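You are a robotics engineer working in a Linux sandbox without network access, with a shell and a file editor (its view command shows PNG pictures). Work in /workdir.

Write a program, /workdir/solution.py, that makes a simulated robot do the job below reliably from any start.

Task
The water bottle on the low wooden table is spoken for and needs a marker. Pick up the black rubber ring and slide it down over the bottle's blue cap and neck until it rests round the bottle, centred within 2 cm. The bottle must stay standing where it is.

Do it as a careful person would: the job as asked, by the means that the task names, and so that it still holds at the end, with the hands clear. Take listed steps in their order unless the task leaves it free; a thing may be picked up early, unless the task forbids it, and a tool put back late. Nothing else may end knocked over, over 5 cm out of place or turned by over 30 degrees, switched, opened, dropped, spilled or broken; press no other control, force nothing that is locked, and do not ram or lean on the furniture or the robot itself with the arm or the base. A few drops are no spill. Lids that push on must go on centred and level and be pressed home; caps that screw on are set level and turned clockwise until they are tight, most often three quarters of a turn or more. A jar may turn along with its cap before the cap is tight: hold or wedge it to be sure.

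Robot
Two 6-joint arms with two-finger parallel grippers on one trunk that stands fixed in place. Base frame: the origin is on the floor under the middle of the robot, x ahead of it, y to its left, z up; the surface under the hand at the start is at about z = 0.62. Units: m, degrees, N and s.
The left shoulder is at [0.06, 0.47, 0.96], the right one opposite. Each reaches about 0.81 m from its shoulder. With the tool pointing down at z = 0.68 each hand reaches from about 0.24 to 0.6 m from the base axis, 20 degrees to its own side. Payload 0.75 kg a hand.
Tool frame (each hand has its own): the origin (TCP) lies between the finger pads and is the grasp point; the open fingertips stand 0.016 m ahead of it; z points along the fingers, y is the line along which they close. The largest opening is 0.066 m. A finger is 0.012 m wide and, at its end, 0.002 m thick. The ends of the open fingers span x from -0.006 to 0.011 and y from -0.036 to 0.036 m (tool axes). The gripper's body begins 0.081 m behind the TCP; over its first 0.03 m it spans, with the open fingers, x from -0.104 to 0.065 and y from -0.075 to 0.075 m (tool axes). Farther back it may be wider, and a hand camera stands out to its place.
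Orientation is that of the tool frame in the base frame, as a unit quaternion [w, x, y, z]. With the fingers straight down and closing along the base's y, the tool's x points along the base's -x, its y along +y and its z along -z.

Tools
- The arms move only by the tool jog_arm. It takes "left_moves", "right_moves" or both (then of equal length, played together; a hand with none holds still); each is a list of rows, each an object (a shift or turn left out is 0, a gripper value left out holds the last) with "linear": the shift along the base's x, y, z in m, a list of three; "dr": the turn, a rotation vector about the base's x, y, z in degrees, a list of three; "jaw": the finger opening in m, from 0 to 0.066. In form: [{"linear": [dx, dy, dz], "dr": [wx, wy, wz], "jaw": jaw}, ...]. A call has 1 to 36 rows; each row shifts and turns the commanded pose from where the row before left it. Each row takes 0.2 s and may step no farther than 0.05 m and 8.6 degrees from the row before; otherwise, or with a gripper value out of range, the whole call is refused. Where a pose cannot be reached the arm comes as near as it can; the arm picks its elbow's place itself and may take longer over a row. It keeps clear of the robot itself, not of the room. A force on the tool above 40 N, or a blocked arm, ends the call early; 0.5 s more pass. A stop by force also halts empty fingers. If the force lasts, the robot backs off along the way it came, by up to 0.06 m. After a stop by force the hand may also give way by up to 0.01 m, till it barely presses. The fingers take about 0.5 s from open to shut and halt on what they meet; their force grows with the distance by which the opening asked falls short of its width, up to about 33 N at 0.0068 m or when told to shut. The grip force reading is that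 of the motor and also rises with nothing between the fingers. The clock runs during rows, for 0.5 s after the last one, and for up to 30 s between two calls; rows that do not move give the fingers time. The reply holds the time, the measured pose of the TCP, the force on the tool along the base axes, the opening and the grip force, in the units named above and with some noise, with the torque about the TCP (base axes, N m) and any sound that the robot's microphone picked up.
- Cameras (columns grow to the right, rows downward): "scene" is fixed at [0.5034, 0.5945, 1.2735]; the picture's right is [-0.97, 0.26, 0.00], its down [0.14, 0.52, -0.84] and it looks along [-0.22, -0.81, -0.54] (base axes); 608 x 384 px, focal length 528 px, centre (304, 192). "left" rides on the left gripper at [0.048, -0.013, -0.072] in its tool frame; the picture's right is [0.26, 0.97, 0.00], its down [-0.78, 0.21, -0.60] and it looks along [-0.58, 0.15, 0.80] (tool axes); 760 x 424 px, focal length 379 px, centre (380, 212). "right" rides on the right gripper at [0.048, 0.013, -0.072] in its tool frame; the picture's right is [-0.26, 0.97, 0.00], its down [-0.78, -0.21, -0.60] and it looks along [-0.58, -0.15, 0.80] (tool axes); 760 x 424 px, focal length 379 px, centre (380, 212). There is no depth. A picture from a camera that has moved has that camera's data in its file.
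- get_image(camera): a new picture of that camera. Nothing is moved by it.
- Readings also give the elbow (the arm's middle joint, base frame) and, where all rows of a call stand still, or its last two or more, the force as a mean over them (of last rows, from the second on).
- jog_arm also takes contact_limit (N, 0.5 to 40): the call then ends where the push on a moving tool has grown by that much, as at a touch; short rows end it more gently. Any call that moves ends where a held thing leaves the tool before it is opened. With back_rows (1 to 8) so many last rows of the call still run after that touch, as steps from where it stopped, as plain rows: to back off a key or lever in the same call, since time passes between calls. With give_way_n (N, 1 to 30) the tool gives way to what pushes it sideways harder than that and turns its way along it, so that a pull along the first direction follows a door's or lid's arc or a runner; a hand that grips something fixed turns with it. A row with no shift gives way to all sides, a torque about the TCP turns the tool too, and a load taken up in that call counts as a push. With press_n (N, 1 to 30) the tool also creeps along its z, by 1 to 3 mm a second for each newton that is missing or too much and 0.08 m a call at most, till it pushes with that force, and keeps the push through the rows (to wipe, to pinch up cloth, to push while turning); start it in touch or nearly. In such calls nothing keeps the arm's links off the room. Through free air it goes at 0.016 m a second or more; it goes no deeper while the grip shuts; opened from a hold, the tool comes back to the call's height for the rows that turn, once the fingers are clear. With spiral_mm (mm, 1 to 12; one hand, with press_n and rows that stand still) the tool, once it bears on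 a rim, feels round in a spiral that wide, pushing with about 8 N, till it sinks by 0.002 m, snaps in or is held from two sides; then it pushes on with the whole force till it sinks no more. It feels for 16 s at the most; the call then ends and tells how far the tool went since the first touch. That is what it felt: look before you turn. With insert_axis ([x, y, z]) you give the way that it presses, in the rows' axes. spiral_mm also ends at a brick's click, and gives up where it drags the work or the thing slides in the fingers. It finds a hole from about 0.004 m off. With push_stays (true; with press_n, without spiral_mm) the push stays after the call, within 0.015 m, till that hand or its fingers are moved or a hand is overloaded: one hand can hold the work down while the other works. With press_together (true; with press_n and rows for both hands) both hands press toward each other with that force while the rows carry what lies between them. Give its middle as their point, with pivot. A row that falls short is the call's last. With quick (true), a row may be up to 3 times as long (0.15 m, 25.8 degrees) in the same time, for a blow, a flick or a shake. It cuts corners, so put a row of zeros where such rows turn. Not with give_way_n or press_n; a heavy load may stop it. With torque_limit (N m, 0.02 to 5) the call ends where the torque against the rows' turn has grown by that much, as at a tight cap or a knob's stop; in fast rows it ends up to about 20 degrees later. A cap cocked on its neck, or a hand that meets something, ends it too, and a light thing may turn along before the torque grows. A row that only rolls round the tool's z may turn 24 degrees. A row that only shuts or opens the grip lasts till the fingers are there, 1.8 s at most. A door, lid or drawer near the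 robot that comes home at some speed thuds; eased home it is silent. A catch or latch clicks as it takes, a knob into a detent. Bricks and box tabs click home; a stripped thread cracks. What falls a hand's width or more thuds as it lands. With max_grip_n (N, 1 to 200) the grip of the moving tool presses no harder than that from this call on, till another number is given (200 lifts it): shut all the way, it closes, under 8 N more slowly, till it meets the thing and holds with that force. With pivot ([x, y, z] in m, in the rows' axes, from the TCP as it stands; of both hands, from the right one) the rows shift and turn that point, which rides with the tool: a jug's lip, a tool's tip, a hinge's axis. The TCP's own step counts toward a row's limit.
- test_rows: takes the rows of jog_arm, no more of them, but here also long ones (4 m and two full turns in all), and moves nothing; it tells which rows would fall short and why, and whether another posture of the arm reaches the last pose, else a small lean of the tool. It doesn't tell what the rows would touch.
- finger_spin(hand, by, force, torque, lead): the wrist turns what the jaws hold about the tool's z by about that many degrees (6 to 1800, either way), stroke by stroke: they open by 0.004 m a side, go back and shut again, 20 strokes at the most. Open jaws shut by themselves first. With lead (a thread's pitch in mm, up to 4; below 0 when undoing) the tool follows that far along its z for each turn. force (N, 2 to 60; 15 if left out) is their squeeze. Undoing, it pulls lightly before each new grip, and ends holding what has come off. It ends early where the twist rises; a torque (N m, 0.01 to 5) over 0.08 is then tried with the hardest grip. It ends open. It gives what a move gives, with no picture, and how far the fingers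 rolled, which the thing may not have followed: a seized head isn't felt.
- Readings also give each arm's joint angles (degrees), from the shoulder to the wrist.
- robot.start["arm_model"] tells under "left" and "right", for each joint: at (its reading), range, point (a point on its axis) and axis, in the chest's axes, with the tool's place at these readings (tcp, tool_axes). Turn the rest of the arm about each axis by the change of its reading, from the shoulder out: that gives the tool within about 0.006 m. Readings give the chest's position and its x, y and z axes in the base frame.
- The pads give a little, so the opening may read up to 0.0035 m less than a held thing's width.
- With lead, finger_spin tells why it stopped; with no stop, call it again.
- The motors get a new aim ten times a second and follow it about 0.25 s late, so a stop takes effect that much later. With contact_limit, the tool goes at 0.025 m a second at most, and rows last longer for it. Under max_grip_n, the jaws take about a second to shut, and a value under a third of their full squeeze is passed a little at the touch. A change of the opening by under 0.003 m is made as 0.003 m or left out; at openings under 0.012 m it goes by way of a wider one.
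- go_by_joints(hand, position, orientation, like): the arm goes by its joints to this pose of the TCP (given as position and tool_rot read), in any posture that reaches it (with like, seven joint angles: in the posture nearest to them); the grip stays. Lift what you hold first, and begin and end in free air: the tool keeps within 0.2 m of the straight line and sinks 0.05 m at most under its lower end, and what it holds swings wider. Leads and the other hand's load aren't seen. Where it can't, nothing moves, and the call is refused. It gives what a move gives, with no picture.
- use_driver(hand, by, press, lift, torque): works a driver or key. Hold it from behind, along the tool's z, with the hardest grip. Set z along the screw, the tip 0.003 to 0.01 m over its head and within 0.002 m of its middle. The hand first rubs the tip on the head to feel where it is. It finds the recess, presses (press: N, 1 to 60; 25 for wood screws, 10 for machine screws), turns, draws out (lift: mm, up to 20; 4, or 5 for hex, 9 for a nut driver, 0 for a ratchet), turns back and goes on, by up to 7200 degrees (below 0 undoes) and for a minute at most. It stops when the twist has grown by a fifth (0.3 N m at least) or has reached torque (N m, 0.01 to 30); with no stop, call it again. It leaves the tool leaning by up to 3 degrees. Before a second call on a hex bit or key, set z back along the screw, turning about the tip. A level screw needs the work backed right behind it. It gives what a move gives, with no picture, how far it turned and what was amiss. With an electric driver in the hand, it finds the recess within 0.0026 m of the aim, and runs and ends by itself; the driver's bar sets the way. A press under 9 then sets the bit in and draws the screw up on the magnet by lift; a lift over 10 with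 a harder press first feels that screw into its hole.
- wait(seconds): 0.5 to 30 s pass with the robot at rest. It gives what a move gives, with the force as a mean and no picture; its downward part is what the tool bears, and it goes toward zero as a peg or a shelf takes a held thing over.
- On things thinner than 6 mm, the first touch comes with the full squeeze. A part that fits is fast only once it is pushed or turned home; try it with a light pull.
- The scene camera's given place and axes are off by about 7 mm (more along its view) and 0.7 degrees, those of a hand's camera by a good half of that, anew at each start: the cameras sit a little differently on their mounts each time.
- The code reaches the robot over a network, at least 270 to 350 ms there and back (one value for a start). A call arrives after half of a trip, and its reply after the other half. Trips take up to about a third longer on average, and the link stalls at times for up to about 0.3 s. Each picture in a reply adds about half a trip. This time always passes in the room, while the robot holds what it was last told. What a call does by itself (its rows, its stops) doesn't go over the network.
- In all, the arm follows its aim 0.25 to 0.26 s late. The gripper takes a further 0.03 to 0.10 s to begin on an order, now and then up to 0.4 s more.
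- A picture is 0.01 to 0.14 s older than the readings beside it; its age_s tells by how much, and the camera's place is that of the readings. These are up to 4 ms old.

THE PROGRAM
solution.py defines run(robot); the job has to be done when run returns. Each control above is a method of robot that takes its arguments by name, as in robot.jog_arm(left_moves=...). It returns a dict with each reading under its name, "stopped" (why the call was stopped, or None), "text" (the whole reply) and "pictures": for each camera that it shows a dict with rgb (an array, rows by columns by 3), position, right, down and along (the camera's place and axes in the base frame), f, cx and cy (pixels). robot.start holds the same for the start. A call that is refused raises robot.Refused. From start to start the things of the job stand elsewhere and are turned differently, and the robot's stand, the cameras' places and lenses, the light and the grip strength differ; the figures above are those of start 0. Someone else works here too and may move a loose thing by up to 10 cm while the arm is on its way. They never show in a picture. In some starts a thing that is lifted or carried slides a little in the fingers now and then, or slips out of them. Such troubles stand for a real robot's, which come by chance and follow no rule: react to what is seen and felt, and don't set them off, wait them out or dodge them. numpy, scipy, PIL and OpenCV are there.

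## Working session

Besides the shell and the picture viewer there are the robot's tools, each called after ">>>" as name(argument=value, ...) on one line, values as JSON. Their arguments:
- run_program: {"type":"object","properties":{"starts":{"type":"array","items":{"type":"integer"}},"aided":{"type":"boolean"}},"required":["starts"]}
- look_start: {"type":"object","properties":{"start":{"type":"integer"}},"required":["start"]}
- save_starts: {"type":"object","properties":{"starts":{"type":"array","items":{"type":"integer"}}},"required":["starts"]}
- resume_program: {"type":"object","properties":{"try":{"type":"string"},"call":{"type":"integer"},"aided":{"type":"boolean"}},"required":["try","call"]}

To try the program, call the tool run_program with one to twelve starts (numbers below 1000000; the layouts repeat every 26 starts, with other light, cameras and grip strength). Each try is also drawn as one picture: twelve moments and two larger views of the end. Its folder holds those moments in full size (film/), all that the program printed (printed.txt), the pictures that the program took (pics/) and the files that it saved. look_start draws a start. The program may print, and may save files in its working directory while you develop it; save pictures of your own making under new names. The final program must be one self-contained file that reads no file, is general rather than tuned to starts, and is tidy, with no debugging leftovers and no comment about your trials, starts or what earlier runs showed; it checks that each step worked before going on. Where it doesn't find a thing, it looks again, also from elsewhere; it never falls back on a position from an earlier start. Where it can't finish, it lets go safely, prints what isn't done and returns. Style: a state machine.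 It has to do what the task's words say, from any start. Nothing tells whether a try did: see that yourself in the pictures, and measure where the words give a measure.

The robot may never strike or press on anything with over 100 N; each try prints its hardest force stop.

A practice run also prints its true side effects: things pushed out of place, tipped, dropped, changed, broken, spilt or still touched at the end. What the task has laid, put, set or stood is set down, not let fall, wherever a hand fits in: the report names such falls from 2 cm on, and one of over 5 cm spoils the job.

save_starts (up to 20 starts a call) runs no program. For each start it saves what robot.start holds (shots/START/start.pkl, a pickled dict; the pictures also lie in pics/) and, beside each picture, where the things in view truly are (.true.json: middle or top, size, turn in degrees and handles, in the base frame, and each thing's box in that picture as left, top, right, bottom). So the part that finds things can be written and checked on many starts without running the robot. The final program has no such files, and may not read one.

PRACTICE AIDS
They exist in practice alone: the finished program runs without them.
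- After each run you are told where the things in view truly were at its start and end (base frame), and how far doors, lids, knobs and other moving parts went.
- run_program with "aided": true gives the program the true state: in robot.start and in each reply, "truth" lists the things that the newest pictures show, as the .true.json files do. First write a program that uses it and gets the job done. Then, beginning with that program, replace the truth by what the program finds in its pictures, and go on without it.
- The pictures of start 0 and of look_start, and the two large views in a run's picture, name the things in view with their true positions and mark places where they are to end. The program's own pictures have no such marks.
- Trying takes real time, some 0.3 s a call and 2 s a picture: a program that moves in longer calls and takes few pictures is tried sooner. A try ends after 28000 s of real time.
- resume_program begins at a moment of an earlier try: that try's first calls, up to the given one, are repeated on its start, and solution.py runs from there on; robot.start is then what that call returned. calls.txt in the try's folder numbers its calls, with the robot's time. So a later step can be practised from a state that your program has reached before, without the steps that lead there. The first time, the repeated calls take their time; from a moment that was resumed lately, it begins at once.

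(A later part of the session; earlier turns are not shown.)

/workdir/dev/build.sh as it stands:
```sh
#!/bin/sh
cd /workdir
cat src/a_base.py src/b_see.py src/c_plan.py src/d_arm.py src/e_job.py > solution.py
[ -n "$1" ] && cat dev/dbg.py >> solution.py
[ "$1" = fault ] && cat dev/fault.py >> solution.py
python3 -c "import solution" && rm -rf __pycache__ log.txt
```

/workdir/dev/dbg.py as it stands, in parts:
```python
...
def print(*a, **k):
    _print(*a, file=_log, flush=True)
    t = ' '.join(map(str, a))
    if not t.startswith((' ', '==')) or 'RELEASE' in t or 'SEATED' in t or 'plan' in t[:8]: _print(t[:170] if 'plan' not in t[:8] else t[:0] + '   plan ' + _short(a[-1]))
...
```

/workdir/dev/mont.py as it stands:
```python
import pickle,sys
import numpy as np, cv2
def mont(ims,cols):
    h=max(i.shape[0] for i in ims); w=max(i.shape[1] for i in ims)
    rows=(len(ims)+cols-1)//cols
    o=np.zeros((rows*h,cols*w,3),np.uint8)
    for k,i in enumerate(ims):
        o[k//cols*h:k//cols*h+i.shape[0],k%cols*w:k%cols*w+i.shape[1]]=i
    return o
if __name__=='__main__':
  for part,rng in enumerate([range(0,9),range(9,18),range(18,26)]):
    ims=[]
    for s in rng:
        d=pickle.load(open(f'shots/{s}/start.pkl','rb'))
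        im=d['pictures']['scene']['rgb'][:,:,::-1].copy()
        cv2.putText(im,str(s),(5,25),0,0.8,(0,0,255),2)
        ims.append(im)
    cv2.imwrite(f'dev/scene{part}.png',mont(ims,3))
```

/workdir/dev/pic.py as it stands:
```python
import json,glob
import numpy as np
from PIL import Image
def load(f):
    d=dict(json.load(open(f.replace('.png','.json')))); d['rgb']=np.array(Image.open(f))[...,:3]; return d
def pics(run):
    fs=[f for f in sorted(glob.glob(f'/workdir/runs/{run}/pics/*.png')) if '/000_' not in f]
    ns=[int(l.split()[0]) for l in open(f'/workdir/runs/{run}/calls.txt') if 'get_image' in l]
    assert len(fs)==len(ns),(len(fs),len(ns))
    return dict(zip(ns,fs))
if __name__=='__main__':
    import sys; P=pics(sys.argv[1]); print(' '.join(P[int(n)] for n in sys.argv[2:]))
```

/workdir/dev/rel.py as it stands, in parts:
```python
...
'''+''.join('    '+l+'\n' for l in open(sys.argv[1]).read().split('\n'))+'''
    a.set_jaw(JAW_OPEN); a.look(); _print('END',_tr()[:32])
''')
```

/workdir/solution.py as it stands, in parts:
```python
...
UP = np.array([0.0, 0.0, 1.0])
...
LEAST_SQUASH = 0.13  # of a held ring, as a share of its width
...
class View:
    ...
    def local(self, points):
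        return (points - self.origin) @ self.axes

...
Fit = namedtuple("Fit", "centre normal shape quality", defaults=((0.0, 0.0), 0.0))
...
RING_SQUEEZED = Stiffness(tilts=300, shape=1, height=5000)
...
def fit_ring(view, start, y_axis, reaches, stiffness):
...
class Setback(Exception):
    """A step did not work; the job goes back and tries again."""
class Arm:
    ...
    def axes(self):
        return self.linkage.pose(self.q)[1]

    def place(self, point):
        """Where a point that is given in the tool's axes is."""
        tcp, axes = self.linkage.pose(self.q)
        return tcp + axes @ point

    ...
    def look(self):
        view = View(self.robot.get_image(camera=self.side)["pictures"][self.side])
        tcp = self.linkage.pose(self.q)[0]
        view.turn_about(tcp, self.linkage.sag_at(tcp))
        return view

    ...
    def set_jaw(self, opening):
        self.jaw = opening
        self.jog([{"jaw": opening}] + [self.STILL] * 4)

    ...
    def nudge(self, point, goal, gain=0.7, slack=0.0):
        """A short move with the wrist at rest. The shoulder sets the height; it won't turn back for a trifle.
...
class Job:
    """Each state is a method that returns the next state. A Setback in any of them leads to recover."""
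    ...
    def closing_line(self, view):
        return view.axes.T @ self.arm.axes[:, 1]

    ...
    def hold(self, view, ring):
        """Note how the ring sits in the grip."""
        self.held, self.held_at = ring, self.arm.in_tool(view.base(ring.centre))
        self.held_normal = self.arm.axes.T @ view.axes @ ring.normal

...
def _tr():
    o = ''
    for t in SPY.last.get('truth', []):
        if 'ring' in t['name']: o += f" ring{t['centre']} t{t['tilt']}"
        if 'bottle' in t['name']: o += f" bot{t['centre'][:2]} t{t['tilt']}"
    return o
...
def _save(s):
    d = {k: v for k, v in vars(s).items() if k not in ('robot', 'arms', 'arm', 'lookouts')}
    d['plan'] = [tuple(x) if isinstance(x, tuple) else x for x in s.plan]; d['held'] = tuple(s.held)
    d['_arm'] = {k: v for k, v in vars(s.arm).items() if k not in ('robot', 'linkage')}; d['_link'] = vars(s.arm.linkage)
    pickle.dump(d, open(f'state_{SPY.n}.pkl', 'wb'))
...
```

>>> run_program(starts=[2002,2003,2004,2008,2010,2012,2016,2020], aided=true)

```text
start 2002: the program ran to its end; ended at 669 s after 440 calls; force stops 0; side effects: sealring is still touched; picture: runs/089_start2002/film.png
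truly, at the start (base frame, m): rubber sealing ring middle [0.362, 0.0, 0.623], turned 124.0 degrees; water bottle middle [0.513, 0.015, 0.733], turned -29.0 degrees; copper washer middle [0.4, -0.187, 0.622], turned 45.0 degrees
truly, at the end (base frame, m): rubber sealing ring middle [0.369, -0.003, 0.623], turned 136.0 degrees; water bottle middle [0.513, 0.015, 0.733], turned -29.0 degrees; copper washer middle [0.4, -0.187, 0.622], turned 45.0 degrees
   plan left c6.2 yaw -27 tilt 22.5 spot None
Setback: the ring is not between the fingertips.
end 440 668.6  ring[0.369, -0.003, 0.623] t0 bot[0.513, 0.015] t0

start 2003: the program ran to its end; ended at 207 s after 127 calls; force stops 1, the hardest at 40 N; side effects: sealring is still touched; picture: runs/089_start2003/film.png
truly, at the start (base frame, m): rubber sealing ring middle [0.355, -0.058, 0.623], turned 73.0 degrees; water bottle middle [0.524, 0.057, 0.733], turned 72.0 degrees; copper washer middle [0.446, -0.3, 0.622], turned 90.0 degrees
truly, at the end (base frame, m): rubber sealing ring middle [0.353, -0.061, 0.623], turned 81.0 degrees; water bottle middle [0.524, 0.057, 0.733], turned 72.0 degrees; copper washer middle [0.446, -0.3, 0.622], turned 90.0 degrees
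   plan left c7.1 yaw -60 tilt 25.0 spot None
Setback: the left arm was stopped: stopped in row 1 (left hand): the force on the tool passed its limit at 40 N (the readings are from after the stop); the commanded pose
end 127 207.0  ring[0.353, -0.061, 0.623] t0 bot[0.524, 0.057] t0

start 2004: the program ran to its end; ended at 672 s after 434 calls; force stops 0; side effects: none; picture: runs/089_start2004/film.png
truly, at the start (base frame, m): rubber sealing ring middle [0.339, 0.007, 0.623], turned 46.0 degrees; water bottle middle [0.361, -0.1, 0.733], turned 115.0 degrees
truly, at the end (base frame, m): rubber sealing ring middle [0.339, 0.003, 0.623], turned 41.0 degrees; water bottle middle [0.361, -0.1, 0.733], turned 115.0 degrees; copper washer middle [0.52, 0.11, 0.622], turned -135.0 degrees
   plan left c3.8 yaw 61 tilt -30.0 spot None
end 434 671.5  ring[0.339, 0.003, 0.623] t0 bot[0.361, -0.1] t0

start 2008: the program ran to its end; ended at 810 s after 534 calls; force stops 0; side effects: none; picture: runs/089_start2008/film.png
truly, at the start (base frame, m): rubber sealing ring middle [0.474, 0.153, 0.623], turned 143.0 degrees; water bottle middle [0.397, 0.176, 0.733], turned 6.0 degrees
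truly, at the end (base frame, m): rubber sealing ring middle [0.479, 0.156, 0.623], turned 150.0 degrees; water bottle middle [0.397, 0.176, 0.733], turned 6.0 degrees
   plan left c0.0 yaw 7 tilt -2.5 spot None
end 534 809.7  ring[0.479, 0.156, 0.623] t0 bot[0.397, 0.176] t0

start 2010: the program ran to its end; ended at 765 s after 494 calls; force stops 0; side effects: none; picture: runs/089_start2010/film.png
truly, at the start (base frame, m): rubber sealing ring middle [0.347, -0.076, 0.623], turned -61.0 degrees; water bottle middle [0.273, 0.249, 0.733], turned -76.0 degrees; copper washer middle [0.41, -0.186, 0.622], turned 90.0 degrees
truly, at the end (base frame, m): rubber sealing ring middle [0.36, -0.064, 0.623], turned -55.0 degrees; water bottle middle [0.273, 0.249, 0.733], turned -76.0 degrees; copper washer middle [0.41, -0.186, 0.622], turned 90.0 degrees; napkin middle [0.349, 0.8, 0.622], its own corners [[0.479, 0.739, 0.621], [0.477, 0.745, 0.622], [0.471, 0.741, 0.623], [0.469, 0.737, 0.624]], 26% lying open
   plan right c5.1 yaw 55 tilt 7.5 spot [0.31 0.01 0.62]
end 494 764.4  ring[0.36, -0.064, 0.623] t0 bot[0.273, 0.249] t0

start 2012: the program ran to its end; ended at 697 s after 426 calls; force stops 0; side effects: none; picture: runs/089_start2012/film.png
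truly, at the start (base frame, m): rubber sealing ring middle [0.446, -0.115, 0.623], turned 89.0 degrees; water bottle middle [0.498, 0.064, 0.733], turned 103.0 degrees; copper washer middle [0.51, -0.188, 0.622], turned 90.0 degrees
truly, at the end (base frame, m): rubber sealing ring middle [0.447, -0.113, 0.623], turned 94.0 degrees; water bottle middle [0.498, 0.064, 0.733], turned 103.0 degrees; copper washer middle [0.51, -0.188, 0.622], turned 90.0 degrees
   plan right c12.7 yaw 42 tilt 2.5 spot [ 0.37 -0.05  0.62]
end 426 696.6  ring[0.447, -0.113, 0.623] t0 bot[0.498, 0.064] t0

start 2016: the program ran to its end; ended at 196 s after 121 calls; force stops 1, the hardest at 40 N; side effects: sealring is still touched; picture: runs/089_start2016/film.png
truly, at the start (base frame, m): rubber sealing ring middle [0.307, -0.035, 0.623], turned -121.0 degrees; water bottle middle [0.496, 0.101, 0.733], turned 123.0 degrees
truly, at the end (base frame, m): rubber sealing ring middle [0.305, -0.039, 0.623], turned -118.0 degrees; water bottle middle [0.496, 0.101, 0.733], turned 123.0 degrees; copper washer middle [0.46, -0.131, 0.622], turned 90.0 degrees
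   plan left c3.2 yaw -79 tilt 15.0 spot None
Setback: the left arm was stopped: stopped in row 1 (left hand): the force on the tool passed its limit at 40 N (the readings are from after the stop); the commanded pose
end 121 195.5  ring[0.305, -0.039, 0.623] t0 bot[0.496, 0.101] t0

start 2020: the program ran to its end; ended at 311 s after 205 calls; force stops 0; side effects: none; picture: runs/089_start2020/film.png
truly, at the start (base frame, m): rubber sealing ring middle [0.384, 0.006, 0.623], turned -58.0 degrees; water bottle middle [0.557, 0.182, 0.733], turned 25.0 degrees; copper washer middle [0.46, -0.211, 0.622], turned 90.0 degrees
truly, at the end (base frame, m): rubber sealing ring middle [0.387, 0.003, 0.623], turned -65.0 degrees; water bottle middle [0.557, 0.182, 0.733], turned 25.0 degrees; copper washer middle [0.46, -0.211, 0.622], turned 90.0 degrees
   plan left c1.9 yaw -54 tilt 15.0 spot None
Setback: the fingers did not get round the ring.
end 205 310.8  ring[0.387, 0.003, 0.623] t0 bot[0.557, 0.182] t0
```

```bash
cd /workdir && cat > dev/tkick.py <<'E'
import sys,glob,numpy as np
np.set_printoptions(precision=2,suppress=True,linewidth=200)
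R=np.array([[float(x) for x in l.split('#')[0].split()] for f in glob.glob(f'runs/{sys.argv[1]}_*/kick.txt') for l in open(f)])
for k in np.unique(R[:,0]):
    r=R[R[:,0]==k]; d=np.hypot(r[:,1],r[:,2])
    print(int(k),len(r),'rms x y',np.sqrt((r[:,1:3]**2).mean(0)),'med',np.median(d).round(2),'>1mm',(d>1).sum(),'top',np.sort(d)[-6:])
E
python3 dev/tkick.py 089; tail -n 12 runs/089_start2003/log.txt | cut -c1-260; tail -n 8 runs/089_start2016/log.txt | cut -c1-330; head -16 runs/089_start2008/kick.txt
```

```text
0 49 rms x y [0.42 0.75] med 0.33 >1mm 7 top [1.21 1.38 1.49 1.88 2.63 3.16]
1 48 rms x y [0.46 1.11] med 0.3 >1mm 15 top [1.51 1.56 1.74 3.54 4.01 4.03]
2 48 rms x y [0.41 0.95] med 0.17 >1mm 6 top [1.02 1.13 1.46 2.84 3.46 4.55]
3 47 rms x y [0.38 0.91] med 0.16 >1mm 7 top [1.16 1.25 1.26 1.71 2.24 5.18]
4 47 rms x y [0.32 0.95] med 0.12 >1mm 7 top [1.16 1.24 1.58 3.12 3.35 3.91]
5 47 rms x y [0.47 0.44] med 0.1 >1mm 3 top [0.89 0.96 1.   1.27 2.24 2.7 ]
6 47 rms x y [0.44 0.41] med 0.21 >1mm 6 top [1.06 1.14 1.15 1.39 1.63 1.8 ]
7 45 rms x y [0.52 0.47] med 0.24 >1mm 7 top [1.18 1.35 1.71 1.76 1.77 1.8 ]
   jaw (0.0265,) 0.0269 1.6  ring[0.354, -0.061, 0.623] t0 bot[0.524, 0.057] t0
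   ring #120 [  0.95 -19.19  95.26] base [349.81 -60.7  624.04] n [-0.02  0.04] sh 0.240 sl -0.5 q 0.75  ring[0.354, -0.061, 0.623] t0 bot[0.524, 0.057] t0
   jaw (0.03,) 0.0302 1.4  ring[0.355, -0.06, 0.623] t0 bot[0.524, 0.057] t0
   jaw (0.0333,) 0.0333 0.9  ring[0.354, -0.061, 0.623] t0 bot[0.524, 0.057] t0
   jaw (0.0364,) 0.0362 0.1  ring[0.354, -0.061, 0.623] t0 bot[0.524, 0.057] t0
   jaw (0.0395,) 0.0392 0.1  ring[0.354, -0.061, 0.623] t0 bot[0.524, 0.057] t0
   jaw (0.05,) 0.0502 0.1  ring[0.354, -0.061, 0.623] t0 bot[0.524, 0.057] t0
   ring #126 [  0.76 -19.09  95.26] base [349.38 -60.2  623.8 ] n [ 0.01 -0.02] sh 0.000 sl -0.0 q 0.89  ring[0.354, -0.061, 0.623] t0 bot[0.524, 0.057] t0
      sag [1.84 1.24 0.01]
== grip #126 t=205.1  ring[0.354, -0.061, 0.623] t0 bot[0.524, 0.057] t0
Setback: the left arm was stopped: stopped in row 1 (left hand): the force on the tool passed its limit at 40 N (the readings are from after the stop); the commanded pose is now the measured one.
end 127 207.0  ring[0.353, -0.061, 0.623] t0 bot[0.524, 0.057] t0
   jaw (0.033600000000000005,) 0.0336 1.8  ring[0.305, -0.039, 0.623] t0 bot[0.496, 0.101] t0
   jaw (0.0367,) 0.0366 0.0  ring[0.305, -0.039, 0.623] t0 bot[0.496, 0.101] t0
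   jaw (0.05,) 0.0496 0.2  ring[0.305, -0.039, 0.623] t0 bot[0.496, 0.101] t0
   ring #120 [  0.63 -12.92  96.85] base [309.89 -26.78 623.21] n [ 0.1  -0.01] sh 0.000 sl -0.0 q 0.91  ring[0.305, -0.039, 0.623] t0 bot[0.496, 0.101] t0
      sag [ 1.42 -2.7  -0.  ]
== grip #120 t=193.4  ring[0.305, -0.039, 0.623] t0 bot[0.496, 0.101] t0
Setback: the left arm was stopped: stopped in row 1 (left hand): the force on the tool passed its limit at 40 N (the readings are from after the stop); the commanded pose is now the measured one.
end 121 195.5  ring[0.305, -0.039, 0.623] t0 bot[0.496, 0.101] t0
0 -0.93 0.56 0.21 -0.94 -0.59 0.21 # [(29.8, 1.2), (32.9, 0.4), (36.0, 0.3), (39.1, 0.1)]
1 0.05 0.45 -0.18 0.14 0.4 -0.3 # [(30.1, 1.2), (33.2, 1.1), (39.1, 0.1)]
2 0.12 0.14 -0.1 0.13 -0.31 -0.0 # [(30.4, 1.4), (39.4, 0.1)]
3 -0.71 0.61 0.2 -0.79 -0.58 0.11 # [(39.1, 0.2)]
4 -0.68 0.05 0.3 -0.42 -0.13 0.12 # [(30.4, 1.5), (33.5, 0.2), (36.6, 0.0)]
5 -0.96 0.01 0.27 -1.0 -0.25 0.2 # [(50.2, 0.0)]
6 0.21 0.78 -0.16 0.25 -0.73 -0.02 # [(30.4, 0.7), (33.5, 0.0), (36.9, 0.1)]
7 0.72 0.27 -0.26 -0.34 -0.6 -0.2 # [(29.8, 0.0), (32.9, 1.0), (49.9, 0.1)]
0 0.66 0.53 -0.04 -0.27 -0.47 -0.0 # [(27.9, 1.4), (31.9, 1.1), (36.0, 0.0), (39.1, 0.2)]
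1 -0.36 -0.09 -0.05 -0.43 0.08 0.01 # [(30.4, 1.2), (33.8, 0.4), (38.4, 0.0)]
2 0.06 -1.46 0.41 -0.13 1.08 0.39 # [(30.1, 1.8), (39.1, 0.1)]
3 -0.3 0.05 0.06 -0.22 0.01 0.01 # [(38.7, 0.0)]
4 -0.21 0.65 -0.08 -0.61 -0.62 -0.08 # [(29.8, 0.9), (33.2, 1.2), (36.9, 0.0)]
5 -0.6 -0.63 0.11 -0.55 0.24 0.1 # [(49.9, 0.1)]
6 -1.57 0.44 0.02 -1.2 0.19 -0.08 # [(31.0, 1.6), (34.1, 0.2), (37.2, 0.1)]
7 0.36 0.05 -0.03 0.04 -0.52 -0.09 # [(30.4, 1.4), (33.5, 0.1), (49.6, 0.0)]
```

```bash
cd /workdir && cat >> dev/tkick.py <<'E'
print('world')
R[:,1]-=R[:,4]; R[:,2]+=R[:,5]
for k in np.unique(R[:,0]):
    r=R[R[:,0]==k]; d=np.hypot(r[:,1],r[:,2])
    print(int(k),len(r),'rms x y',np.sqrt((r[:,1:3]**2).mean(0)),'med',np.median(d).round(2),'>.5',(d>.5).sum(),'>1mm',(d>1).sum(),'top',np.sort(d)[-8:],'hand rms',np.sqrt((r[:,4:]**2).mean(0)))
E
python3 dev/tkick.py 089 | tail -9; for f in runs/089_*/kick.txt; do echo $f $(awk '{x=$2-$5;y=$3+$6;d=sqrt(x*x+y*y); if(d>0.8) printf "%d:%.1f ",$1,d} END{print "n=" NR}' $f); done
```

```text
world
0 49 rms x y [0.35 0.54] med 0.23 >.5 15 >1mm 6 top [0.98 0.99 1.03 1.07 1.14 1.24 1.87 1.99] hand rms [0.49 1.08 0.18]
1 48 rms x y [0.23 0.46] med 0.15 >.5 11 >1mm 3 top [0.8  0.85 0.85 0.95 0.97 1.18 1.23 1.8 ] hand rms [0.46 1.31 0.15]
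2 48 rms x y [0.14 0.41] med 0.12 >.5 7 >1mm 3 top [0.42 0.54 0.57 0.64 0.81 1.03 1.32 1.82] hand rms [0.41 1.16 0.13]
3 47 rms x y [0.1  0.16] med 0.06 >.5 1 >1mm 0 top [0.23 0.24 0.24 0.26 0.26 0.27 0.46 0.84] hand rms [0.37 0.94 0.11]
4 47 rms x y [0.32 0.61] med 0.13 >.5 16 >1mm 5 top [0.74 0.74 0.85 1.04 1.16 1.25 1.33 3.28] hand rms [0.48 1.29 0.15]
5 47 rms x y [0.12 0.11] med 0.08 >.5 0 >1mm 0 top [0.25 0.27 0.27 0.3  0.35 0.36 0.39 0.43] hand rms [0.45 0.41 0.13]
6 47 rms x y [0.25 0.35] med 0.15 >.5 10 >1mm 2 top [0.73 0.73 0.78 0.78 0.79 0.8  1.14 1.38] hand rms [0.32 0.49 0.14]
7 45 rms x y [0.36 0.46] med 0.21 >.5 14 >1mm 5 top [0.76 0.94 0.97 1.11 1.19 1.38 1.48 1.48] hand rms [0.49 0.75 0.2 ]
runs/089_start2002/kick.txt 1:0.8 4:0.9 0:1.1 6:1.1 n=63
runs/089_start2003/kick.txt 0:1.2 1:0.9 0:1.0 4:1.0 n=17
runs/089_start2004/kick.txt 7:0.9 n=64
runs/089_start2008/kick.txt 1:0.9 7:1.1 0:0.9 0:1.9 6:1.4 3:0.8 4:3.3 1:1.2 7:1.4 0:1.0 1:1.8 7:1.5 n=64
runs/089_start2010/kick.txt 0:1.0 2:1.3 4:1.2 7:1.5 1:1.2 4:1.3 7:1.0 0:1.1 n=64
runs/089_start2012/kick.txt 1:0.8 n=64
runs/089_start2016/kick.txt 2:0.8 0:0.9 n=15
runs/089_start2020/kick.txt 1:1.0 0:0.9 4:1.2 2:1.0 7:1.2 0:2.0 2:1.8 n=27
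```

```bash
cd /workdir && sed -i "s/_print('END',_tr()\[:32\])/_print('END',_tr())/" dev/rel.py && echo "a.set_jaw(0.0373); _print(_tr())" > dev/v5.txt && python3 dev/rel.py dev/v5.txt $(cat dev/states.txt) && tail -4 solution.py
```

```text
    a.set_jaw(0.0373); _print(_tr())
    

    a.set_jaw(JAW_OPEN); a.look(); _print('END',_tr())
```

>>> resume_program(try="058_start2014", call=81, aided=true)

```text
start 2014: the program ran to its end; ended at 118 s after 3 calls; force stops 0; side effects: sealring on the floor; picture: runs/090_start2014/film.png
truly, at the start (base frame, m): rubber sealing ring middle [0.4, 0.089, 0.623], turned 18.0 degrees; water bottle middle [0.324, 0.18, 0.733], turned 28.0 degrees; copper washer middle [0.462, -0.2, 0.622], turned 90.0 degrees
truly, at the end (base frame, m): water bottle middle [0.324, 0.18, 0.733], turned 28.0 degrees
 ring[0.557, 0.627, 0.116] t38 bot[0.324, 0.18] t0
END  ring[-0.363, 0.363, 0.006] t14 bot[0.324, 0.18] t0
```

>>> resume_program(try="058_start2016", call=64, aided=true)

```text
start 2016: the program ran to its end; ended at 100 s after 3 calls; force stops 0; side effects: none; picture: runs/091_start2016/film.png
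truly, at the start (base frame, m): rubber sealing ring middle [0.307, -0.035, 0.623], turned -121.0 degrees; water bottle middle [0.496, 0.101, 0.733], turned 123.0 degrees
truly, at the end (base frame, m): rubber sealing ring middle [0.511, 0.099, 0.836], turned -89.0 degrees; water bottle middle [0.496, 0.101, 0.733], turned 124.0 degrees; copper washer middle [0.46, -0.131, 0.622], turned 90.0 degrees
 ring[0.498, 0.1, 0.849] t13 bot[0.496, 0.101] t0
END  ring[0.509, 0.098, 0.839] t69 bot[0.496, 0.101] t0
```

>>> resume_program(try="058_start2017", call=107, aided=true)

```text
start 2017: the program ran to its end; ended at 193 s after 3 calls; force stops 0; side effects: none; picture: runs/092_start2017/film.png
truly, at the start (base frame, m): rubber sealing ring middle [0.495, -0.051, 0.623], turned 39.0 degrees; water bottle middle [0.393, 0.293, 0.733], turned -33.0 degrees
truly, at the end (base frame, m): rubber sealing ring middle [0.39, 0.293, 0.847], turned 46.0 degrees; water bottle middle [0.393, 0.293, 0.733], turned -33.0 degrees
 ring[0.39, 0.293, 0.847] t20 bot[0.393, 0.293] t0
END  ring[0.39, 0.293, 0.847] t21 bot[0.393, 0.293] t0
```

>>> resume_program(try="058_start2018", call=116, aided=true)

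```text
start 2018: the program ran to its end; ended at 238 s after 3 calls; force stops 0; side effects: none; picture: runs/093_start2018/film.png
truly, at the start (base frame, m): rubber sealing ring middle [0.408, -0.172, 0.623], turned 77.0 degrees; water bottle middle [0.457, 0.088, 0.733], turned -121.0 degrees
truly, at the end (base frame, m): rubber sealing ring middle [0.456, 0.087, 0.848], turned 162.0 degrees; water bottle middle [0.457, 0.088, 0.733], turned -121.0 degrees; copper washer middle [0.46, -0.238, 0.622], turned 90.0 degrees
 ring[0.457, 0.087, 0.849] t3 bot[0.457, 0.088] t0
END  ring[0.456, 0.087, 0.848] t10 bot[0.457, 0.088] t0
```

>>> resume_program(try="058_start2020", call=67, aided=true)

```text
start 2020: the program ran to its end; ended at 100 s after 3 calls; force stops 0; side effects: none; picture: runs/094_start2020/film.png
truly, at the start (base frame, m): rubber sealing ring middle [0.384, 0.006, 0.623], turned -58.0 degrees; water bottle middle [0.557, 0.182, 0.733], turned 25.0 degrees; copper washer middle [0.46, -0.211, 0.622], turned 90.0 degrees
truly, at the end (base frame, m): rubber sealing ring middle [0.557, 0.185, 0.847], turned -32.0 degrees; water bottle middle [0.557, 0.182, 0.733], turned 25.0 degrees
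 ring[0.557, 0.185, 0.847] t21 bot[0.557, 0.182] t0
END  ring[0.557, 0.185, 0.847] t21 bot[0.557, 0.182] t0
```

>>> resume_program(try="058_start2021", call=78, aided=true)

```text
start 2021: the program ran to its end; ended at 124 s after 3 calls; force stops 0; side effects: none; picture: runs/095_start2021/film.png
truly, at the start (base frame, m): rubber sealing ring middle [0.439, -0.006, 0.623], turned 52.0 degrees; water bottle middle [0.343, 0.124, 0.733], turned -100.0 degrees
truly, at the end (base frame, m): rubber sealing ring middle [0.344, 0.125, 0.848], turned 82.0 degrees; water bottle middle [0.343, 0.124, 0.733], turned -100.0 degrees
 ring[0.344, 0.125, 0.848] t9 bot[0.343, 0.124] t0
END  ring[0.344, 0.125, 0.848] t9 bot[0.343, 0.124] t0
```

>>> resume_program(try="058_start2022", call=55, aided=true)

```text
start 2022: the program ran to its end; ended at 93 s after 3 calls; force stops 0; side effects: none; picture: runs/096_start2022/film.png
truly, at the start (base frame, m): rubber sealing ring middle [0.288, 0.015, 0.623], turned -98.0 degrees; water bottle middle [0.499, 0.095, 0.733], turned 108.0 degrees; copper washer middle [0.374, -0.25, 0.622], turned 90.0 degrees
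truly, at the end (base frame, m): rubber sealing ring middle [0.501, 0.097, 0.848], turned -16.0 degrees; water bottle middle [0.499, 0.095, 0.733], turned 108.0 degrees; copper washer middle [0.374, -0.25, 0.622], turned 90.0 degrees
 ring[0.501, 0.097, 0.848] t14 bot[0.499, 0.095] t0
END  ring[0.501, 0.097, 0.848] t14 bot[0.499, 0.095] t0
```

>>> resume_program(try="058_start2023", call=44, aided=true)

```text
start 2023: the program ran to its end; ended at 87 s after 3 calls; force stops 0; side effects: none; picture: runs/097_start2023/film.png
truly, at the start (base frame, m): rubber sealing ring middle [0.388, -0.031, 0.623], turned -102.0 degrees; water bottle middle [0.448, -0.099, 0.733], turned -148.0 degrees
truly, at the end (base frame, m): rubber sealing ring middle [0.452, -0.098, 0.848], turned 28.0 degrees; water bottle middle [0.448, -0.099, 0.733], turned -148.0 degrees; copper washer middle [0.556, 0.146, 0.622], turned -135.0 degrees
 ring[0.452, -0.098, 0.848] t24 bot[0.448, -0.099] t0
END  ring[0.452, -0.098, 0.848] t24 bot[0.448, -0.099] t0
```

>>> resume_program(try="058_start2026", call=89, aided=true)

```text
start 2026: the program ran to its end; ended at 157 s after 3 calls; force stops 0; side effects: none; picture: runs/098_start2026/film.png
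truly, at the start (base frame, m): rubber sealing ring middle [0.36, -0.075, 0.623], turned -37.0 degrees; water bottle middle [0.411, 0.364, 0.733], turned -16.0 degrees; copper washer middle [0.46, -0.104, 0.622], turned 90.0 degrees
truly, at the end (base frame, m): rubber sealing ring middle [0.413, 0.364, 0.849], turned 63.0 degrees; water bottle middle [0.411, 0.364, 0.733], turned -16.0 degrees
 ring[0.412, 0.364, 0.849] t2 bot[0.411, 0.364] t0
END  ring[0.413, 0.364, 0.849] t9 bot[0.411, 0.364] t0
```

>>> resume_program(try="058_start2027", call=200, aided=true)

```text
start 2027: the program ran to its end; ended at 328 s after 3 calls; force stops 0; side effects: none; picture: runs/099_start2027/film.png
truly, at the start (base frame, m): rubber sealing ring middle [0.569, -0.138, 0.623], turned 132.0 degrees; water bottle middle [0.301, 0.151, 0.733], turned 45.0 degrees; copper washer middle [0.46, -0.242, 0.622], turned 90.0 degrees
truly, at the end (base frame, m): rubber sealing ring middle [0.3, 0.153, 0.848], turned 93.0 degrees; water bottle middle [0.301, 0.151, 0.733], turned 45.0 degrees
 ring[0.3, 0.153, 0.848] t14 bot[0.301, 0.151] t0
END  ring[0.3, 0.153, 0.848] t14 bot[0.301, 0.151] t0
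```

```bash
cd /workdir && grep -il "wall" dev/*.py dev/src_ctx*/* | head -20; for f in dev/e?.py dev/e1?.py; do echo "## $f: $(grep -o -i "jaw[^,]\{0,24\}" $f | sort -u | head -8 | tr '\n' ' ' | cut -c1-230)"; done; ls *.md notes* 2>/dev/null
```

```text
dev/solution_048.py
dev/tsq.py
dev/twash.py
dev/src_ctx2/a_base.py
dev/src_ctx3/a_base.py
dev/src_ctx4/a_base.py
dev/src_ctx5/a_base.py
dev/src_ctx6/a_base.py
dev/src_ctx7/a_base.py
dev/src_ctx8/a_base.py
## dev/e1.py: jaw=0.046); h.show('d') 
## dev/e2.py: 
## dev/e3.py: jaw=0.0 jaw=0.046) 
## dev/e4.py: jaw=0.030 jaw=0.045 
## dev/e5.py: jaw in (0.029 jaw=0.045 jaw=jaw 
## dev/e6.py: jaw=0.045 
## dev/e7.py: jaw=0.032 jaw=0.044) 
## dev/e8.py: jaw=0.044 
## dev/e9.py: jaw=0.0315 
## dev/e10.py: jaw=0.044); pic=h.pic('scen 
## dev/e11.py: 
## dev/e12.py: 
## dev/e13.py: 
## dev/e14.py: jaw":j} 
## dev/e15.py: jaw jaw {jaw} clear {clear} dx  jaw(JAW_OPEN) jaw(jaw) 
```

```bash
cd /workdir && cat dev/e3.py | cut -c1-200; cat dev/e14.py | cut -c1-200 | head -20; cat dev/e15.py | cut -c1-200 | head -40
```

```text
TIP=np.array([3.05,-17.9,104.1])/1000
def align(a,b):
    v=np.cross(a,b); return Rot.from_rotvec(v).as_matrix()
def run(robot):
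    o = H(robot, 'right')
    o.go([0.35,-0.42,1.02], ori(0))
    h = S(robot, 'left'); h.r = o.r
    ring = np.array(h.truth('ring')['centre']); bot = np.array(h.truth('bottle')['centre'])
    R = R0 = ori(-55,15)
    h.step(np.array([0.346,0.05,0.95]), R, jaw=0.046)
    h.servo(ring+[0,0,0.08], R, n=2)
    for dz in (0.03,0.010):
        pic = h.pic('left'); Rc = camR(pic)
        C,n = ringfit(pic, np.array([390,160]))
        p,Rn = h.pose(); tip = pic['position']+Rc@TIP; rc = pic['position']+Rc@C; nb = Rc@n
        if dz>0.02: R = align(np.array([0,0,1.]), nb)@R
        off = Rn.T@(tip-p) + [0.002,0,0]
        print('off',off, 'ring-tip', (rc-tip))
        h.servo(rc+nb*dz-R@off, R, tol=0.001)
    pic = h.pic('left'); C,n = ringfit(pic, np.array([390,120]))
    p,Rn = h.pose(); print('ring-tip', camR(pic)@(C-TIP))
    h.servo(rc-nb*0.003-R@off, R, n=2)
    pic=h.pic('left'); h.show('down',True); C,n = ringfit(pic, np.array([390,120])); print('ring-tip', camR(pic)@(C-TIP))
    h.go(jaw=0.0, hold=12, max_grip_n=3); h.show('grip',True)
    h.pic('left')
    p,_=h.pose()
    h.servo(p+[0,0,0.03], R, n=1); h.show('lift',True); h.pic('left')
    h.servo(np.array([ring[0],ring[1]+0.1,0.92]), R, n=1); h.show('lift',True); h.pic('left')
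    R = rv([0,0,45])@R
    h.servo(np.array([bot[0],bot[1],0.90]), R, n=2); h.pic('left');h.show('over',True); 
    for dz in (0.02,0.012,0.012):
        t=np.array(h.truth('ring')['centre']); p,_=h.pose()
        h.servo(p+np.array([bot[0],bot[1],0.847+dz])-t, R,tol=0.001); h.pic('left');h.show('over',True); 
    h.pic('scene')
import numpy as np
def tr(r):
    return ' '.join(f"{t['name'][:6]} {t['centre']} tilt {t['tilt']}" for t in r.get('truth', []) if 'copper' not in t['name']) + f" pos {r.get(SIDE+'_position')} op {r.get(SIDE+'_opening')}"
def run(robot):
    global SIDE
    SIDE='left' if robot.start['left_opening']<0.04 else 'right'
    print(tr(robot.start))
    S={"linear":[0,0,0]}
    for j in (0.0351,0.0382,0.066):
        r=robot.jog_arm(**{SIDE+'_moves':[{"jaw":j},S,S]}); print(j,tr(r))
    for k in range(2):
        r=robot.wait(seconds=15); print(tr(r))

_gp = grasp_point
def run(robot):
    global SPY, TIP_CLEARANCE, grasp_point
    SPY = _Spy(robot); job = Job(SPY)
    job.survey(); job.choose(); job.approach()
    arm, pick = job.arm, job.plan.pick; axes = attitude(pick.yaw, pick.tilt)
    for jaw, clear, dx in [(.032,.0015,0),(.028,.0003,0),(.028,.0015,0),(.032,.0003,0),(.024,.0003,0),(.032,.0008,.003),(.030,.0008,0)]*2:
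        TIP_CLEARANCE = clear
        grasp_point = lambda t, dx=dx: _gp(t) + np.array([-np.sign(t)*dx*-1, 0, 0]) @ attitude(0, t)
        try:
            job.close_in()
            point = arm.tips + grasp_point(pick.tilt); miss = (arm.place(point) - job.lying)
            out = f'X jaw {jaw} clear {clear} dx {dx} miss {(miss @ attitude(pick.yaw,0))*1000*[1,1,-1]}'
            try: arm.set_jaw(jaw)
            except Setback: out += ' LEFT-in-grip'
            out += f' op {arm.opening} f {SPY.last[arm.side+"_grasp_force"]}'
            p0 = arm.place(TIP)
            try: arm.move(TIP, p0 + 0.02*UP, axes, step=0.015)
            except Setback: out += ' LEFT-in-lift'
            arm.look(); print(out, f'then f {SPY.last[arm.side+"_grasp_force"]}', _tr()[:34])
            try: arm.move(TIP, p0 + 0.002*UP, axes, step=0.015); arm.set_jaw(JAW_OPEN)
            except Setback: arm.set_jaw(JAW_OPEN)
        except Setback as e: print('X', e)
        arm.move(TIP, p0 + 0.025*UP, axes, step=0.015)
        job.measure_lying_ring(job.lying, 0.04)
```

```bash
cd /workdir && cp -r src dev/src_ctx9 && cat > dev/wall.py <<'E'

JAW_HOLD = 0.003; JAW_ASTRIDE = 0.018; LEAST_SQUASH = -1
_gp = grasp_point
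def grasp_point(t): return _gp(t) + [0, -JOB.arm.linkage.outward * 0.0149, 0]
_ci = Job.close_in
def _close_in(s):
    s.arm.set_jaw(JAW_ASTRIDE); return _ci(s)
Job.close_in = _close_in
def _grip(self):
    arm = self.arm; print('== grip', SPY.n)
    self.picks += 1
    arm.set_jaw(JAW_HOLD)
    view = arm.look()
    between = np.append(arm.place(arm.tips + grasp_point(self.plan.pick.tilt))[:2], self.lying[2])
    start = Fit(view.local(between), view.axes.T @ UP)
    ring = fit_ring(view, start, self.closing_line(view), (12, 6, 3, 2), RING_SQUEEZED)
    if ring.quality < 0.3 or np.linalg.norm(ring.centre - start.centre) > 0.005:
        raise Setback("the ring is not between the fingertips")
    self.hold(view, ring)
    return self.lift
Job.grip = _grip
def _release(s):
    a = s.arm; _save(s); print('   RELEASE miss', (a.place(s.held_at) - s.seat) * 1000, 'lift_offs', s.lift_offs, SPY.n)
    s.held = None
    a.set_jaw(0.013); a.look(); print('   hand', (a.place(s.held_at) - s.seat) * 1000, _tr())
    for _ in range(6):
        a.nudge(s.held_at, s.seat + 0.012 * UP, gain=0)
        if a.place(s.held_at)[2] > s.seat[2] + 0.008: break
    return s.verify
Job.release = _release
Job.recover = lambda s: None
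Job.withdraw = lambda s: None
Job.set_down = lambda s: None
E
sh dev/build.sh dev && cat dev/wall.py >> solution.py && python3 -c "import solution" && rm -rf log.txt __pycache__
```

```text
(no output)
```

>>> run_program(starts=[2002,2004,2008,2014,2016,2020], aided=true)

```text
start 2002: the program ran to its end; ended at 123 s after 83 calls; force stops 0; side effects: none; picture: runs/100_start2002/film.png
truly, at the start (base frame, m): rubber sealing ring middle [0.362, 0.0, 0.623], turned 124.0 degrees; water bottle middle [0.513, 0.015, 0.733], turned -29.0 degrees; copper washer middle [0.4, -0.187, 0.622], turned 45.0 degrees
truly, at the end (base frame, m): rubber sealing ring middle [0.525, 0.019, 0.84], turned 100.0 degrees; water bottle middle [0.513, 0.015, 0.733], turned -29.0 degrees; copper washer middle [0.4, -0.187, 0.622], turned 45.0 degrees
   plan left c6.2 yaw -27 tilt 22.5 spot None
   RELEASE miss [-0.08 -0.2  -0.46] lift_offs 2 76
   SEATED [-1.48 -2.47 -3.74] in tool [ 0.81 -2.84  3.69] normal [ 9.06 12.25] q 0.32  ring[0.525, 0.019, 0.84] t65 bot[0.513, 0.015] t0
Setback: the ring is not on the cap.
end 83 122.6  ring[0.525, 0.019, 0.84] t65 bot[0.513, 0.015] t0

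start 2004: the program ran to its end; ended at 84 s after 52 calls; force stops 0; side effects: sealring is still touched; sealring does not stay where it was left; picture: runs/100_start2004/film.png
truly, at the start (base frame, m): rubber sealing ring middle [0.339, 0.007, 0.623], turned 46.0 degrees; water bottle middle [0.361, -0.1, 0.733], turned 115.0 degrees
truly, at the end (base frame, m): rubber sealing ring middle [0.355, -0.089, 0.841], turned 48.0 degrees; water bottle middle [0.361, -0.1, 0.733], turned 115.0 degrees
   plan left c3.8 yaw 61 tilt -30.0 spot None
Setback: the left arm was stopped: stopped in row 6 (left hand): the held thing left the tool; the commanded pose is now the measured one.
end 52 83.8  ring[0.355, -0.089, 0.841] t66 bot[0.361, -0.1] t0

start 2008: the program ran to its end; ended at 55 s after 32 calls; force stops 0; side effects: sealring is still touched; picture: runs/100_start2008/film.png
truly, at the start (base frame, m): rubber sealing ring middle [0.474, 0.153, 0.623], turned 143.0 degrees; water bottle middle [0.397, 0.176, 0.733], turned 6.0 degrees
truly, at the end (base frame, m): rubber sealing ring middle [0.417, 0.161, 0.873], turned 98.0 degrees; water bottle middle [0.397, 0.176, 0.733], turned 5.0 degrees; copper washer middle [0.46, -0.129, 0.622], turned 90.0 degrees
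   plan left c0.0 yaw 7 tilt -2.5 spot None
Setback: the cap is not where it was.
end 32 54.5  ring[0.417, 0.161, 0.873] t0 bot[0.397, 0.176] t0

start 2014: the program ran to its end; ended at 83 s after 52 calls; force stops 0; side effects: none; picture: runs/100_start2014/film.png
truly, at the start (base frame, m): rubber sealing ring middle [0.4, 0.089, 0.623], turned 18.0 degrees; water bottle middle [0.324, 0.18, 0.733], turned 28.0 degrees; copper washer middle [0.462, -0.2, 0.622], turned 90.0 degrees
truly, at the end (base frame, m): rubber sealing ring middle [0.324, 0.181, 0.849], turned 3.0 degrees; water bottle middle [0.324, 0.18, 0.733], turned 28.0 degrees
   plan left c0.0 yaw -34 tilt 0.0 spot None
   RELEASE miss [-0.08  0.16 -0.12] lift_offs 0 46
   SEATED [ 1.71 -1.49 -1.37] in tool [-2.27  0.21  1.35] normal [2.2 3.5] q 0.86  ring[0.324, 0.181, 0.849] t5 bot[0.324, 0.18] t0
The ring rests on the cap, 2 mm off the bottle's axis and 4 degrees off level. Its hole is narrower than the cap, so it has not gone down the neck.
end 52 82.2  ring[0.324, 0.181, 0.849] t5 bot[0.324, 0.18] t0

start 2016: the program ran to its end; ended at 81 s after 49 calls; force stops 0; side effects: none; picture: runs/100_start2016/film.png
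truly, at the start (base frame, m): rubber sealing ring middle [0.307, -0.035, 0.623], turned -121.0 degrees; water bottle middle [0.496, 0.101, 0.733], turned 123.0 degrees
truly, at the end (base frame, m): rubber sealing ring middle [0.495, 0.101, 0.849], turned -75.0 degrees; water bottle middle [0.496, 0.101, 0.733], turned 123.0 degrees; copper washer middle [0.46, -0.131, 0.622], turned 90.0 degrees
   plan left c3.2 yaw -79 tilt 15.0 spot None
   RELEASE miss [ 0.25 -0.12 -0.21] lift_offs 0 43
   SEATED [-1.45  0.47 -1.48] in tool [ 1.77 -0.51  1.06] normal [ 3.59 -3.65] q 0.90  ring[0.495, 0.101, 0.849] t5 bot[0.496, 0.101] t0
The ring rests on the cap, 2 mm off the bottle's axis and 5 degrees off level. Its hole is narrower than the cap, so it has not gone down the neck.
end 49 80.7  ring[0.495, 0.101, 0.849] t5 bot[0.496, 0.101] t0

start 2020: the program ran to its end; ended at 103 s after 70 calls; force stops 0; side effects: none; picture: runs/100_start2020/film.png
truly, at the start (base frame, m): rubber sealing ring middle [0.384, 0.006, 0.623], turned -58.0 degrees; water bottle middle [0.557, 0.182, 0.733], turned 25.0 degrees; copper washer middle [0.46, -0.211, 0.622], turned 90.0 degrees
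truly, at the end (base frame, m): rubber sealing ring middle [0.556, 0.183, 0.849], turned -28.0 degrees; water bottle middle [0.557, 0.182, 0.733], turned 25.0 degrees
   plan left c1.9 yaw -54 tilt 15.0 spot None
   RELEASE miss [-0.24  0.03 -0.28] lift_offs 2 63
   SEATED [ 0.07 -0.01 -1.17] in tool [0.23 0.02 1.15] normal [1.98 0.83] q 0.85  ring[0.556, 0.183, 0.849] t2 bot[0.557, 0.182] t0
The ring rests on the cap, 0 mm off the bottle's axis and 2 degrees off level. Its hole is narrower than the cap, so it has not gone down the neck.
end 70 102.0  ring[0.556, 0.183, 0.849] t2 bot[0.557, 0.182] t0
```

```bash
cd /workdir && f(){ grep -E "^==|^   (ring|CAP|cap|jaw|hand|RELEASE|sighted)" runs/100_start$1/log.txt | sed -n '/== grip/,$p' | sed -E 's/^   (ring|CAP|cap) (#[0-9]+) \[[^]]*\] base/\1 \2/; s/ bot\[.*\] t/ b/; s/  +/ /g; s/ t=[0-9.]+//' | cut -c1-140; }; f 2020 | head -48; echo; f 2002 | tail -22; echo; f 2004 | tail -14; echo; f 2008 | tail -5
```

```text
== grip 21
 jaw (0.003,) 0.0059 19.6 ring[0.386, 0.005, 0.623] t1 b0
ring #23 [384.79 10.02 619.97] n [-0.02 0.02] sh -0.009 sl -48.8 q 0.66 ring[0.386, 0.005, 0.623] t1 b0
== lift #23 ring[0.386, 0.005, 0.623] t1 b0
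ring #27 [367.51 32.28 900.84] n [0.16 0.08] sh -0.010 sl -48.8 q 0.67 ring[0.367, 0.028, 0.904] t1 b0
== carry #27 ring[0.367, 0.028, 0.904] t1 b0
ring #30 [530.02 190.57 900.98] n [-0.95 0.19] sh -0.008 sl -48.8 q 0.66 ring[0.532, 0.187, 0.903] t1 b0
CAP #30 [555.51 184.34 843.48] n [-0.41 -0. ] sh 0.100 sl 5.7 q 0.47 ring[0.532, 0.187, 0.903] t1 b0
== lower #30 ring[0.532, 0.187, 0.903] t1 b0
ring #32 [556.46 180.92 887.28] n [0.08 0.15] sh -0.008 sl -48.8 q 0.66 ring[0.558, 0.177, 0.889] t1 b0
CAP #32 [554.98 186.14 844.23] n [-0.45 0.18] sh 0.093 sl 5.3 q 0.37 ring[0.558, 0.177, 0.889] t1 b0
ring #34 [565.77 179.81 870.74] n [ 0.2 -0.14] sh -0.008 sl -48.8 q 0.66 ring[0.568, 0.176, 0.873] t1 b0
CAP #34 [555.01 186.83 844.08] n [ 0.1 -0.08] sh 0.092 sl 5.3 q 0.28 ring[0.568, 0.176, 0.873] t1 b0
== sight #34 ring[0.568, 0.176, 0.873] t1 b0
ring #36 [529.63 201.65 860.27] n [0.14 0.05] sh -0.008 sl -48.8 q 0.66 ring[0.532, 0.198, 0.862] t1 b0
CAP #36 [548.44 190.3 843.31] n [-0. -0.] sh 0.399 sl 22.8 q 0.07 ring[0.532, 0.198, 0.862] t1 b0
ring #38 [558.59 183.44 858.31] n [0.05 0.04] sh -0.008 sl -48.8 q 0.67 ring[0.56, 0.18, 0.86] t1 b0
CAP #38 [555.18 185.98 843.82] n [ 0. -0.] sh 0.100 sl 5.7 q 0.48 ring[0.56, 0.18, 0.86] t1 b0
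 sighted [555.18 185.98 848.12]
== centre #38 ring[0.56, 0.18, 0.86] t1 b0
== seat_ring #41 ring[0.558, 0.182, 0.854] t1 b0
cap #43 [554.88 185.68 843.82] n [-0. -0.] sh 0.099 sl 5.7 q 0.12 ring[0.557, 0.183, 0.85] t1 b0
== lift_off #43 ring[0.557, 0.183, 0.85] t1 b0
ring #45 [556.1 185.73 857.02] n [ 0.29 -0.17] sh -0.008 sl -48.8 q 0.64 ring[0.558, 0.182, 0.859] t1 b0
== centre #45 ring[0.558, 0.182, 0.859] t1 b0
== seat_ring #49 ring[0.558, 0.182, 0.857] t1 b0
cap #52 [554.93 185.79 843.82] n [-0. -0.] sh 0.099 sl 5.7 q 0.12 ring[0.556, 0.183, 0.85] t1 b0
== lift_off #52 ring[0.556, 0.183, 0.85] t1 b0
ring #54 [555.24 185.64 854.74] n [ 0.57 -0.25] sh -0.011 sl -48.8 q 0.64 ring[0.557, 0.182, 0.857] t1 b0
== centre #54 ring[0.557, 0.182, 0.857] t1 b0
== seat_ring #59 ring[0.558, 0.182, 0.857] t1 b0
cap #63 [554.91 185.73 843.82] n [-0. -0.] sh 0.099 sl 5.7 q 0.12 ring[0.557, 0.183, 0.85] t1 b0
ring #63 [554.64 186.08 847.73] n [ 0.35 -0.24] sh -0.004 sl -48.8 q 0.52 ring[0.557, 0.183, 0.85] t1 b0
 RELEASE miss [-0.24 0.03 -0.28] lift_offs 2 63
 jaw (0.013,) 0.0129 0.0 ring[0.556, 0.183, 0.849] t2 b0
 hand [-0.35 0.36 -0.59] ring[0.556, 0.183, 0.849] t2 b0
== verify #67 ring[0.556, 0.183, 0.849] t2 b0
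 jaw (0.05,) 0.0502 0.1 ring[0.556, 0.183, 0.849] t2 b0

ring #40 [512.27 13.57 860.49] n [-0.09 -0.36] sh 0.049 sl 65.4 q 0.71 ring[0.514, 0.014, 0.86] t3 b0
CAP #40 [510.95 14.15 845.69] n [-0. 0.] sh 0.653 sl 37.4 q 0.56 ring[0.514, 0.014, 0.86] t3 b0
 sighted [510.95 14.15 849.99]
== centre #40 ring[0.514, 0.014, 0.86] t3 b0
== seat_ring #47 ring[0.514, 0.014, 0.854] t4 b0
cap #52 [510.73 14.33 845.68] n [-0. 0.] sh 0.653 sl 37.4 q 0.20 ring[0.513, 0.015, 0.85] t4 b0
== lift_off #52 ring[0.513, 0.015, 0.85] t4 b0
ring #55 [512.41 12.27 861.79] n [-0.58 0.51] sh 0.064 sl 65.3 q 0.67 ring[0.515, 0.013, 0.862] t4 b0
== centre #55 ring[0.515, 0.013, 0.862] t4 b0
== seat_ring #62 ring[0.514, 0.014, 0.854] t5 b0
cap #64 [510.93 14.03 845.68] n [-0. 0.] sh 0.653 sl 37.4 q 0.20 ring[0.513, 0.016, 0.851] t6 b0
== lift_off #64 ring[0.513, 0.016, 0.851] t6 b0
ring #66 [511.57 13.77 857.26] n [-1.09 0.79] sh 0.078 sl 65.4 q 0.52 ring[0.514, 0.015, 0.857] t5 b0
== centre #66 ring[0.514, 0.015, 0.857] t5 b0
== seat_ring #74 ring[0.514, 0.014, 0.858] t5 b0
cap #76 [511.13 14.24 845.68] n [-0. 0.] sh 0.653 sl 37.4 q 0.21 ring[0.513, 0.015, 0.85] t6 b0
ring #76 [511.31 13.85 849.96] n [-1.02 0.73] sh 0.105 sl 65.3 q 0.44 ring[0.513, 0.015, 0.85] t6 b0
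 RELEASE miss [-0.08 -0.2 -0.46] lift_offs 2 76
 jaw (0.013,) 0.0126 0.0 ring[0.524, 0.021, 0.845] t30 b0
 hand [ 1.44 -0.57 0.99] ring[0.524, 0.021, 0.845] t31 b0
== verify #80 ring[0.524, 0.019, 0.84] t65 b0
 jaw (0.05,) 0.0497 0.0 ring[0.525, 0.019, 0.84] t65 b0

ring #37 [ 355.28 -124.72 857.03] n [-0.11 2.75] sh -0.010 sl 8.6 q 0.57 ring[0.357, -0.118, 0.861] t5 b0
CAP #37 [ 352.22 -113.1 842.4 ] n [-0. 0.] sh 0.000 sl 0.0 q 0.00 ring[0.357, -0.118, 0.861] t5 b0
ring #39 [360.34 -89.97 857.44] n [0.21 0.81] sh 0.011 sl 8.5 q 0.46 ring[0.362, -0.084, 0.86] t9 b0
ring #39 [360.34 -90.21 855.78] n [0.21 0.76] sh -0.010 sl 8.6 q 0.47 ring[0.362, -0.084, 0.86] t9 b0
ring #39 [360.33 -90.21 855.84] n [0.15 0.33] sh -0.010 sl 8.6 q 0.47 ring[0.362, -0.084, 0.86] t9 b0
ring #39 [360.32 -90.19 855.85] n [0.2 1.09] sh -0.010 sl 8.6 q 0.48 ring[0.362, -0.084, 0.86] t9 b0
ring #39 [360.32 -90.29 855.8 ] n [-0.03 -1.02] sh -0.010 sl 8.6 q 0.49 ring[0.362, -0.084, 0.86] t9 b0
ring #39 [360.32 -90.14 855.85] n [0.15 1.85] sh -0.010 sl 8.6 q 0.47 ring[0.362, -0.084, 0.86] t9 b0
CAP #39 [ 358.28 -106.96 842.19] n [-0. -0.] sh 0.323 sl 18.5 q 0.36 ring[0.362, -0.084, 0.86] t9 b0
 sighted [ 358.28 -106.96 846.49]
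== centre #39 ring[0.362, -0.084, 0.86] t9 b0
== seat_ring #48 ring[0.361, -0.101, 0.856] t9 b0
cap #51 [ 358.28 -106.96 842.19] n [-0. 0.] sh 0.323 sl 18.5 q 0.00 ring[0.36, -0.099, 0.849] t17 b0
== lift_off #51 ring[0.36, -0.099, 0.849] t17 b0

== lower #28 ring[0.389, 0.18, 0.898] t0 b0
ring #30 [405.24 164.68 897.95] n [ 0.25 -0.05] sh -0.004 sl 7.4 q 0.65 ring[0.412, 0.165, 0.89] t1 b0
CAP #30 [389.63 175.83 853.75] n [0.18 0.33] sh 0.001 sl 0.0 q 0.23 ring[0.412, 0.165, 0.89] t1 b0
ring #32 [410.52 161.09 880.7 ] n [-0.33 0.03] sh -0.004 sl 7.4 q 0.64 ring[0.417, 0.161, 0.873] t0 b0
CAP #32 [389.66 176.08 854.26] n [0.03 0.08] sh 0.011 sl 0.6 q 0.15 ring[0.417, 0.161, 0.873] t0 b0
```

```bash
cd /workdir && python3 - <<'E'
import sys,cv2,numpy as np
sys.path.insert(0,'dev')
from pic import pics
from mont import mont
ims=[]
for run,ns in (('100_start2020',(21,23,34,36)),('100_start2020',(38,63,65)),('100_start2002',(76,)),('100_start2004',(37,39,51)),('100_start2008',(32,))):
    P=pics(run)
    for n in ns:
        im=cv2.imread(P[n])[20:300,200:480]
        im=np.clip(255*(im/255.)**0.6,0,255).astype(np.uint8)
        im=cv2.resize(im,None,fx=1.25,fy=1.25,interpolation=cv2.INTER_CUBIC); cv2.putText(im,f'{run[-4:]} {n}',(5,20),0,0.6,(0,0,255),2); ims.append(im)
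cv2.imwrite('dev/m.png',mont(ims,4))
E
```

```text
(no output)
```

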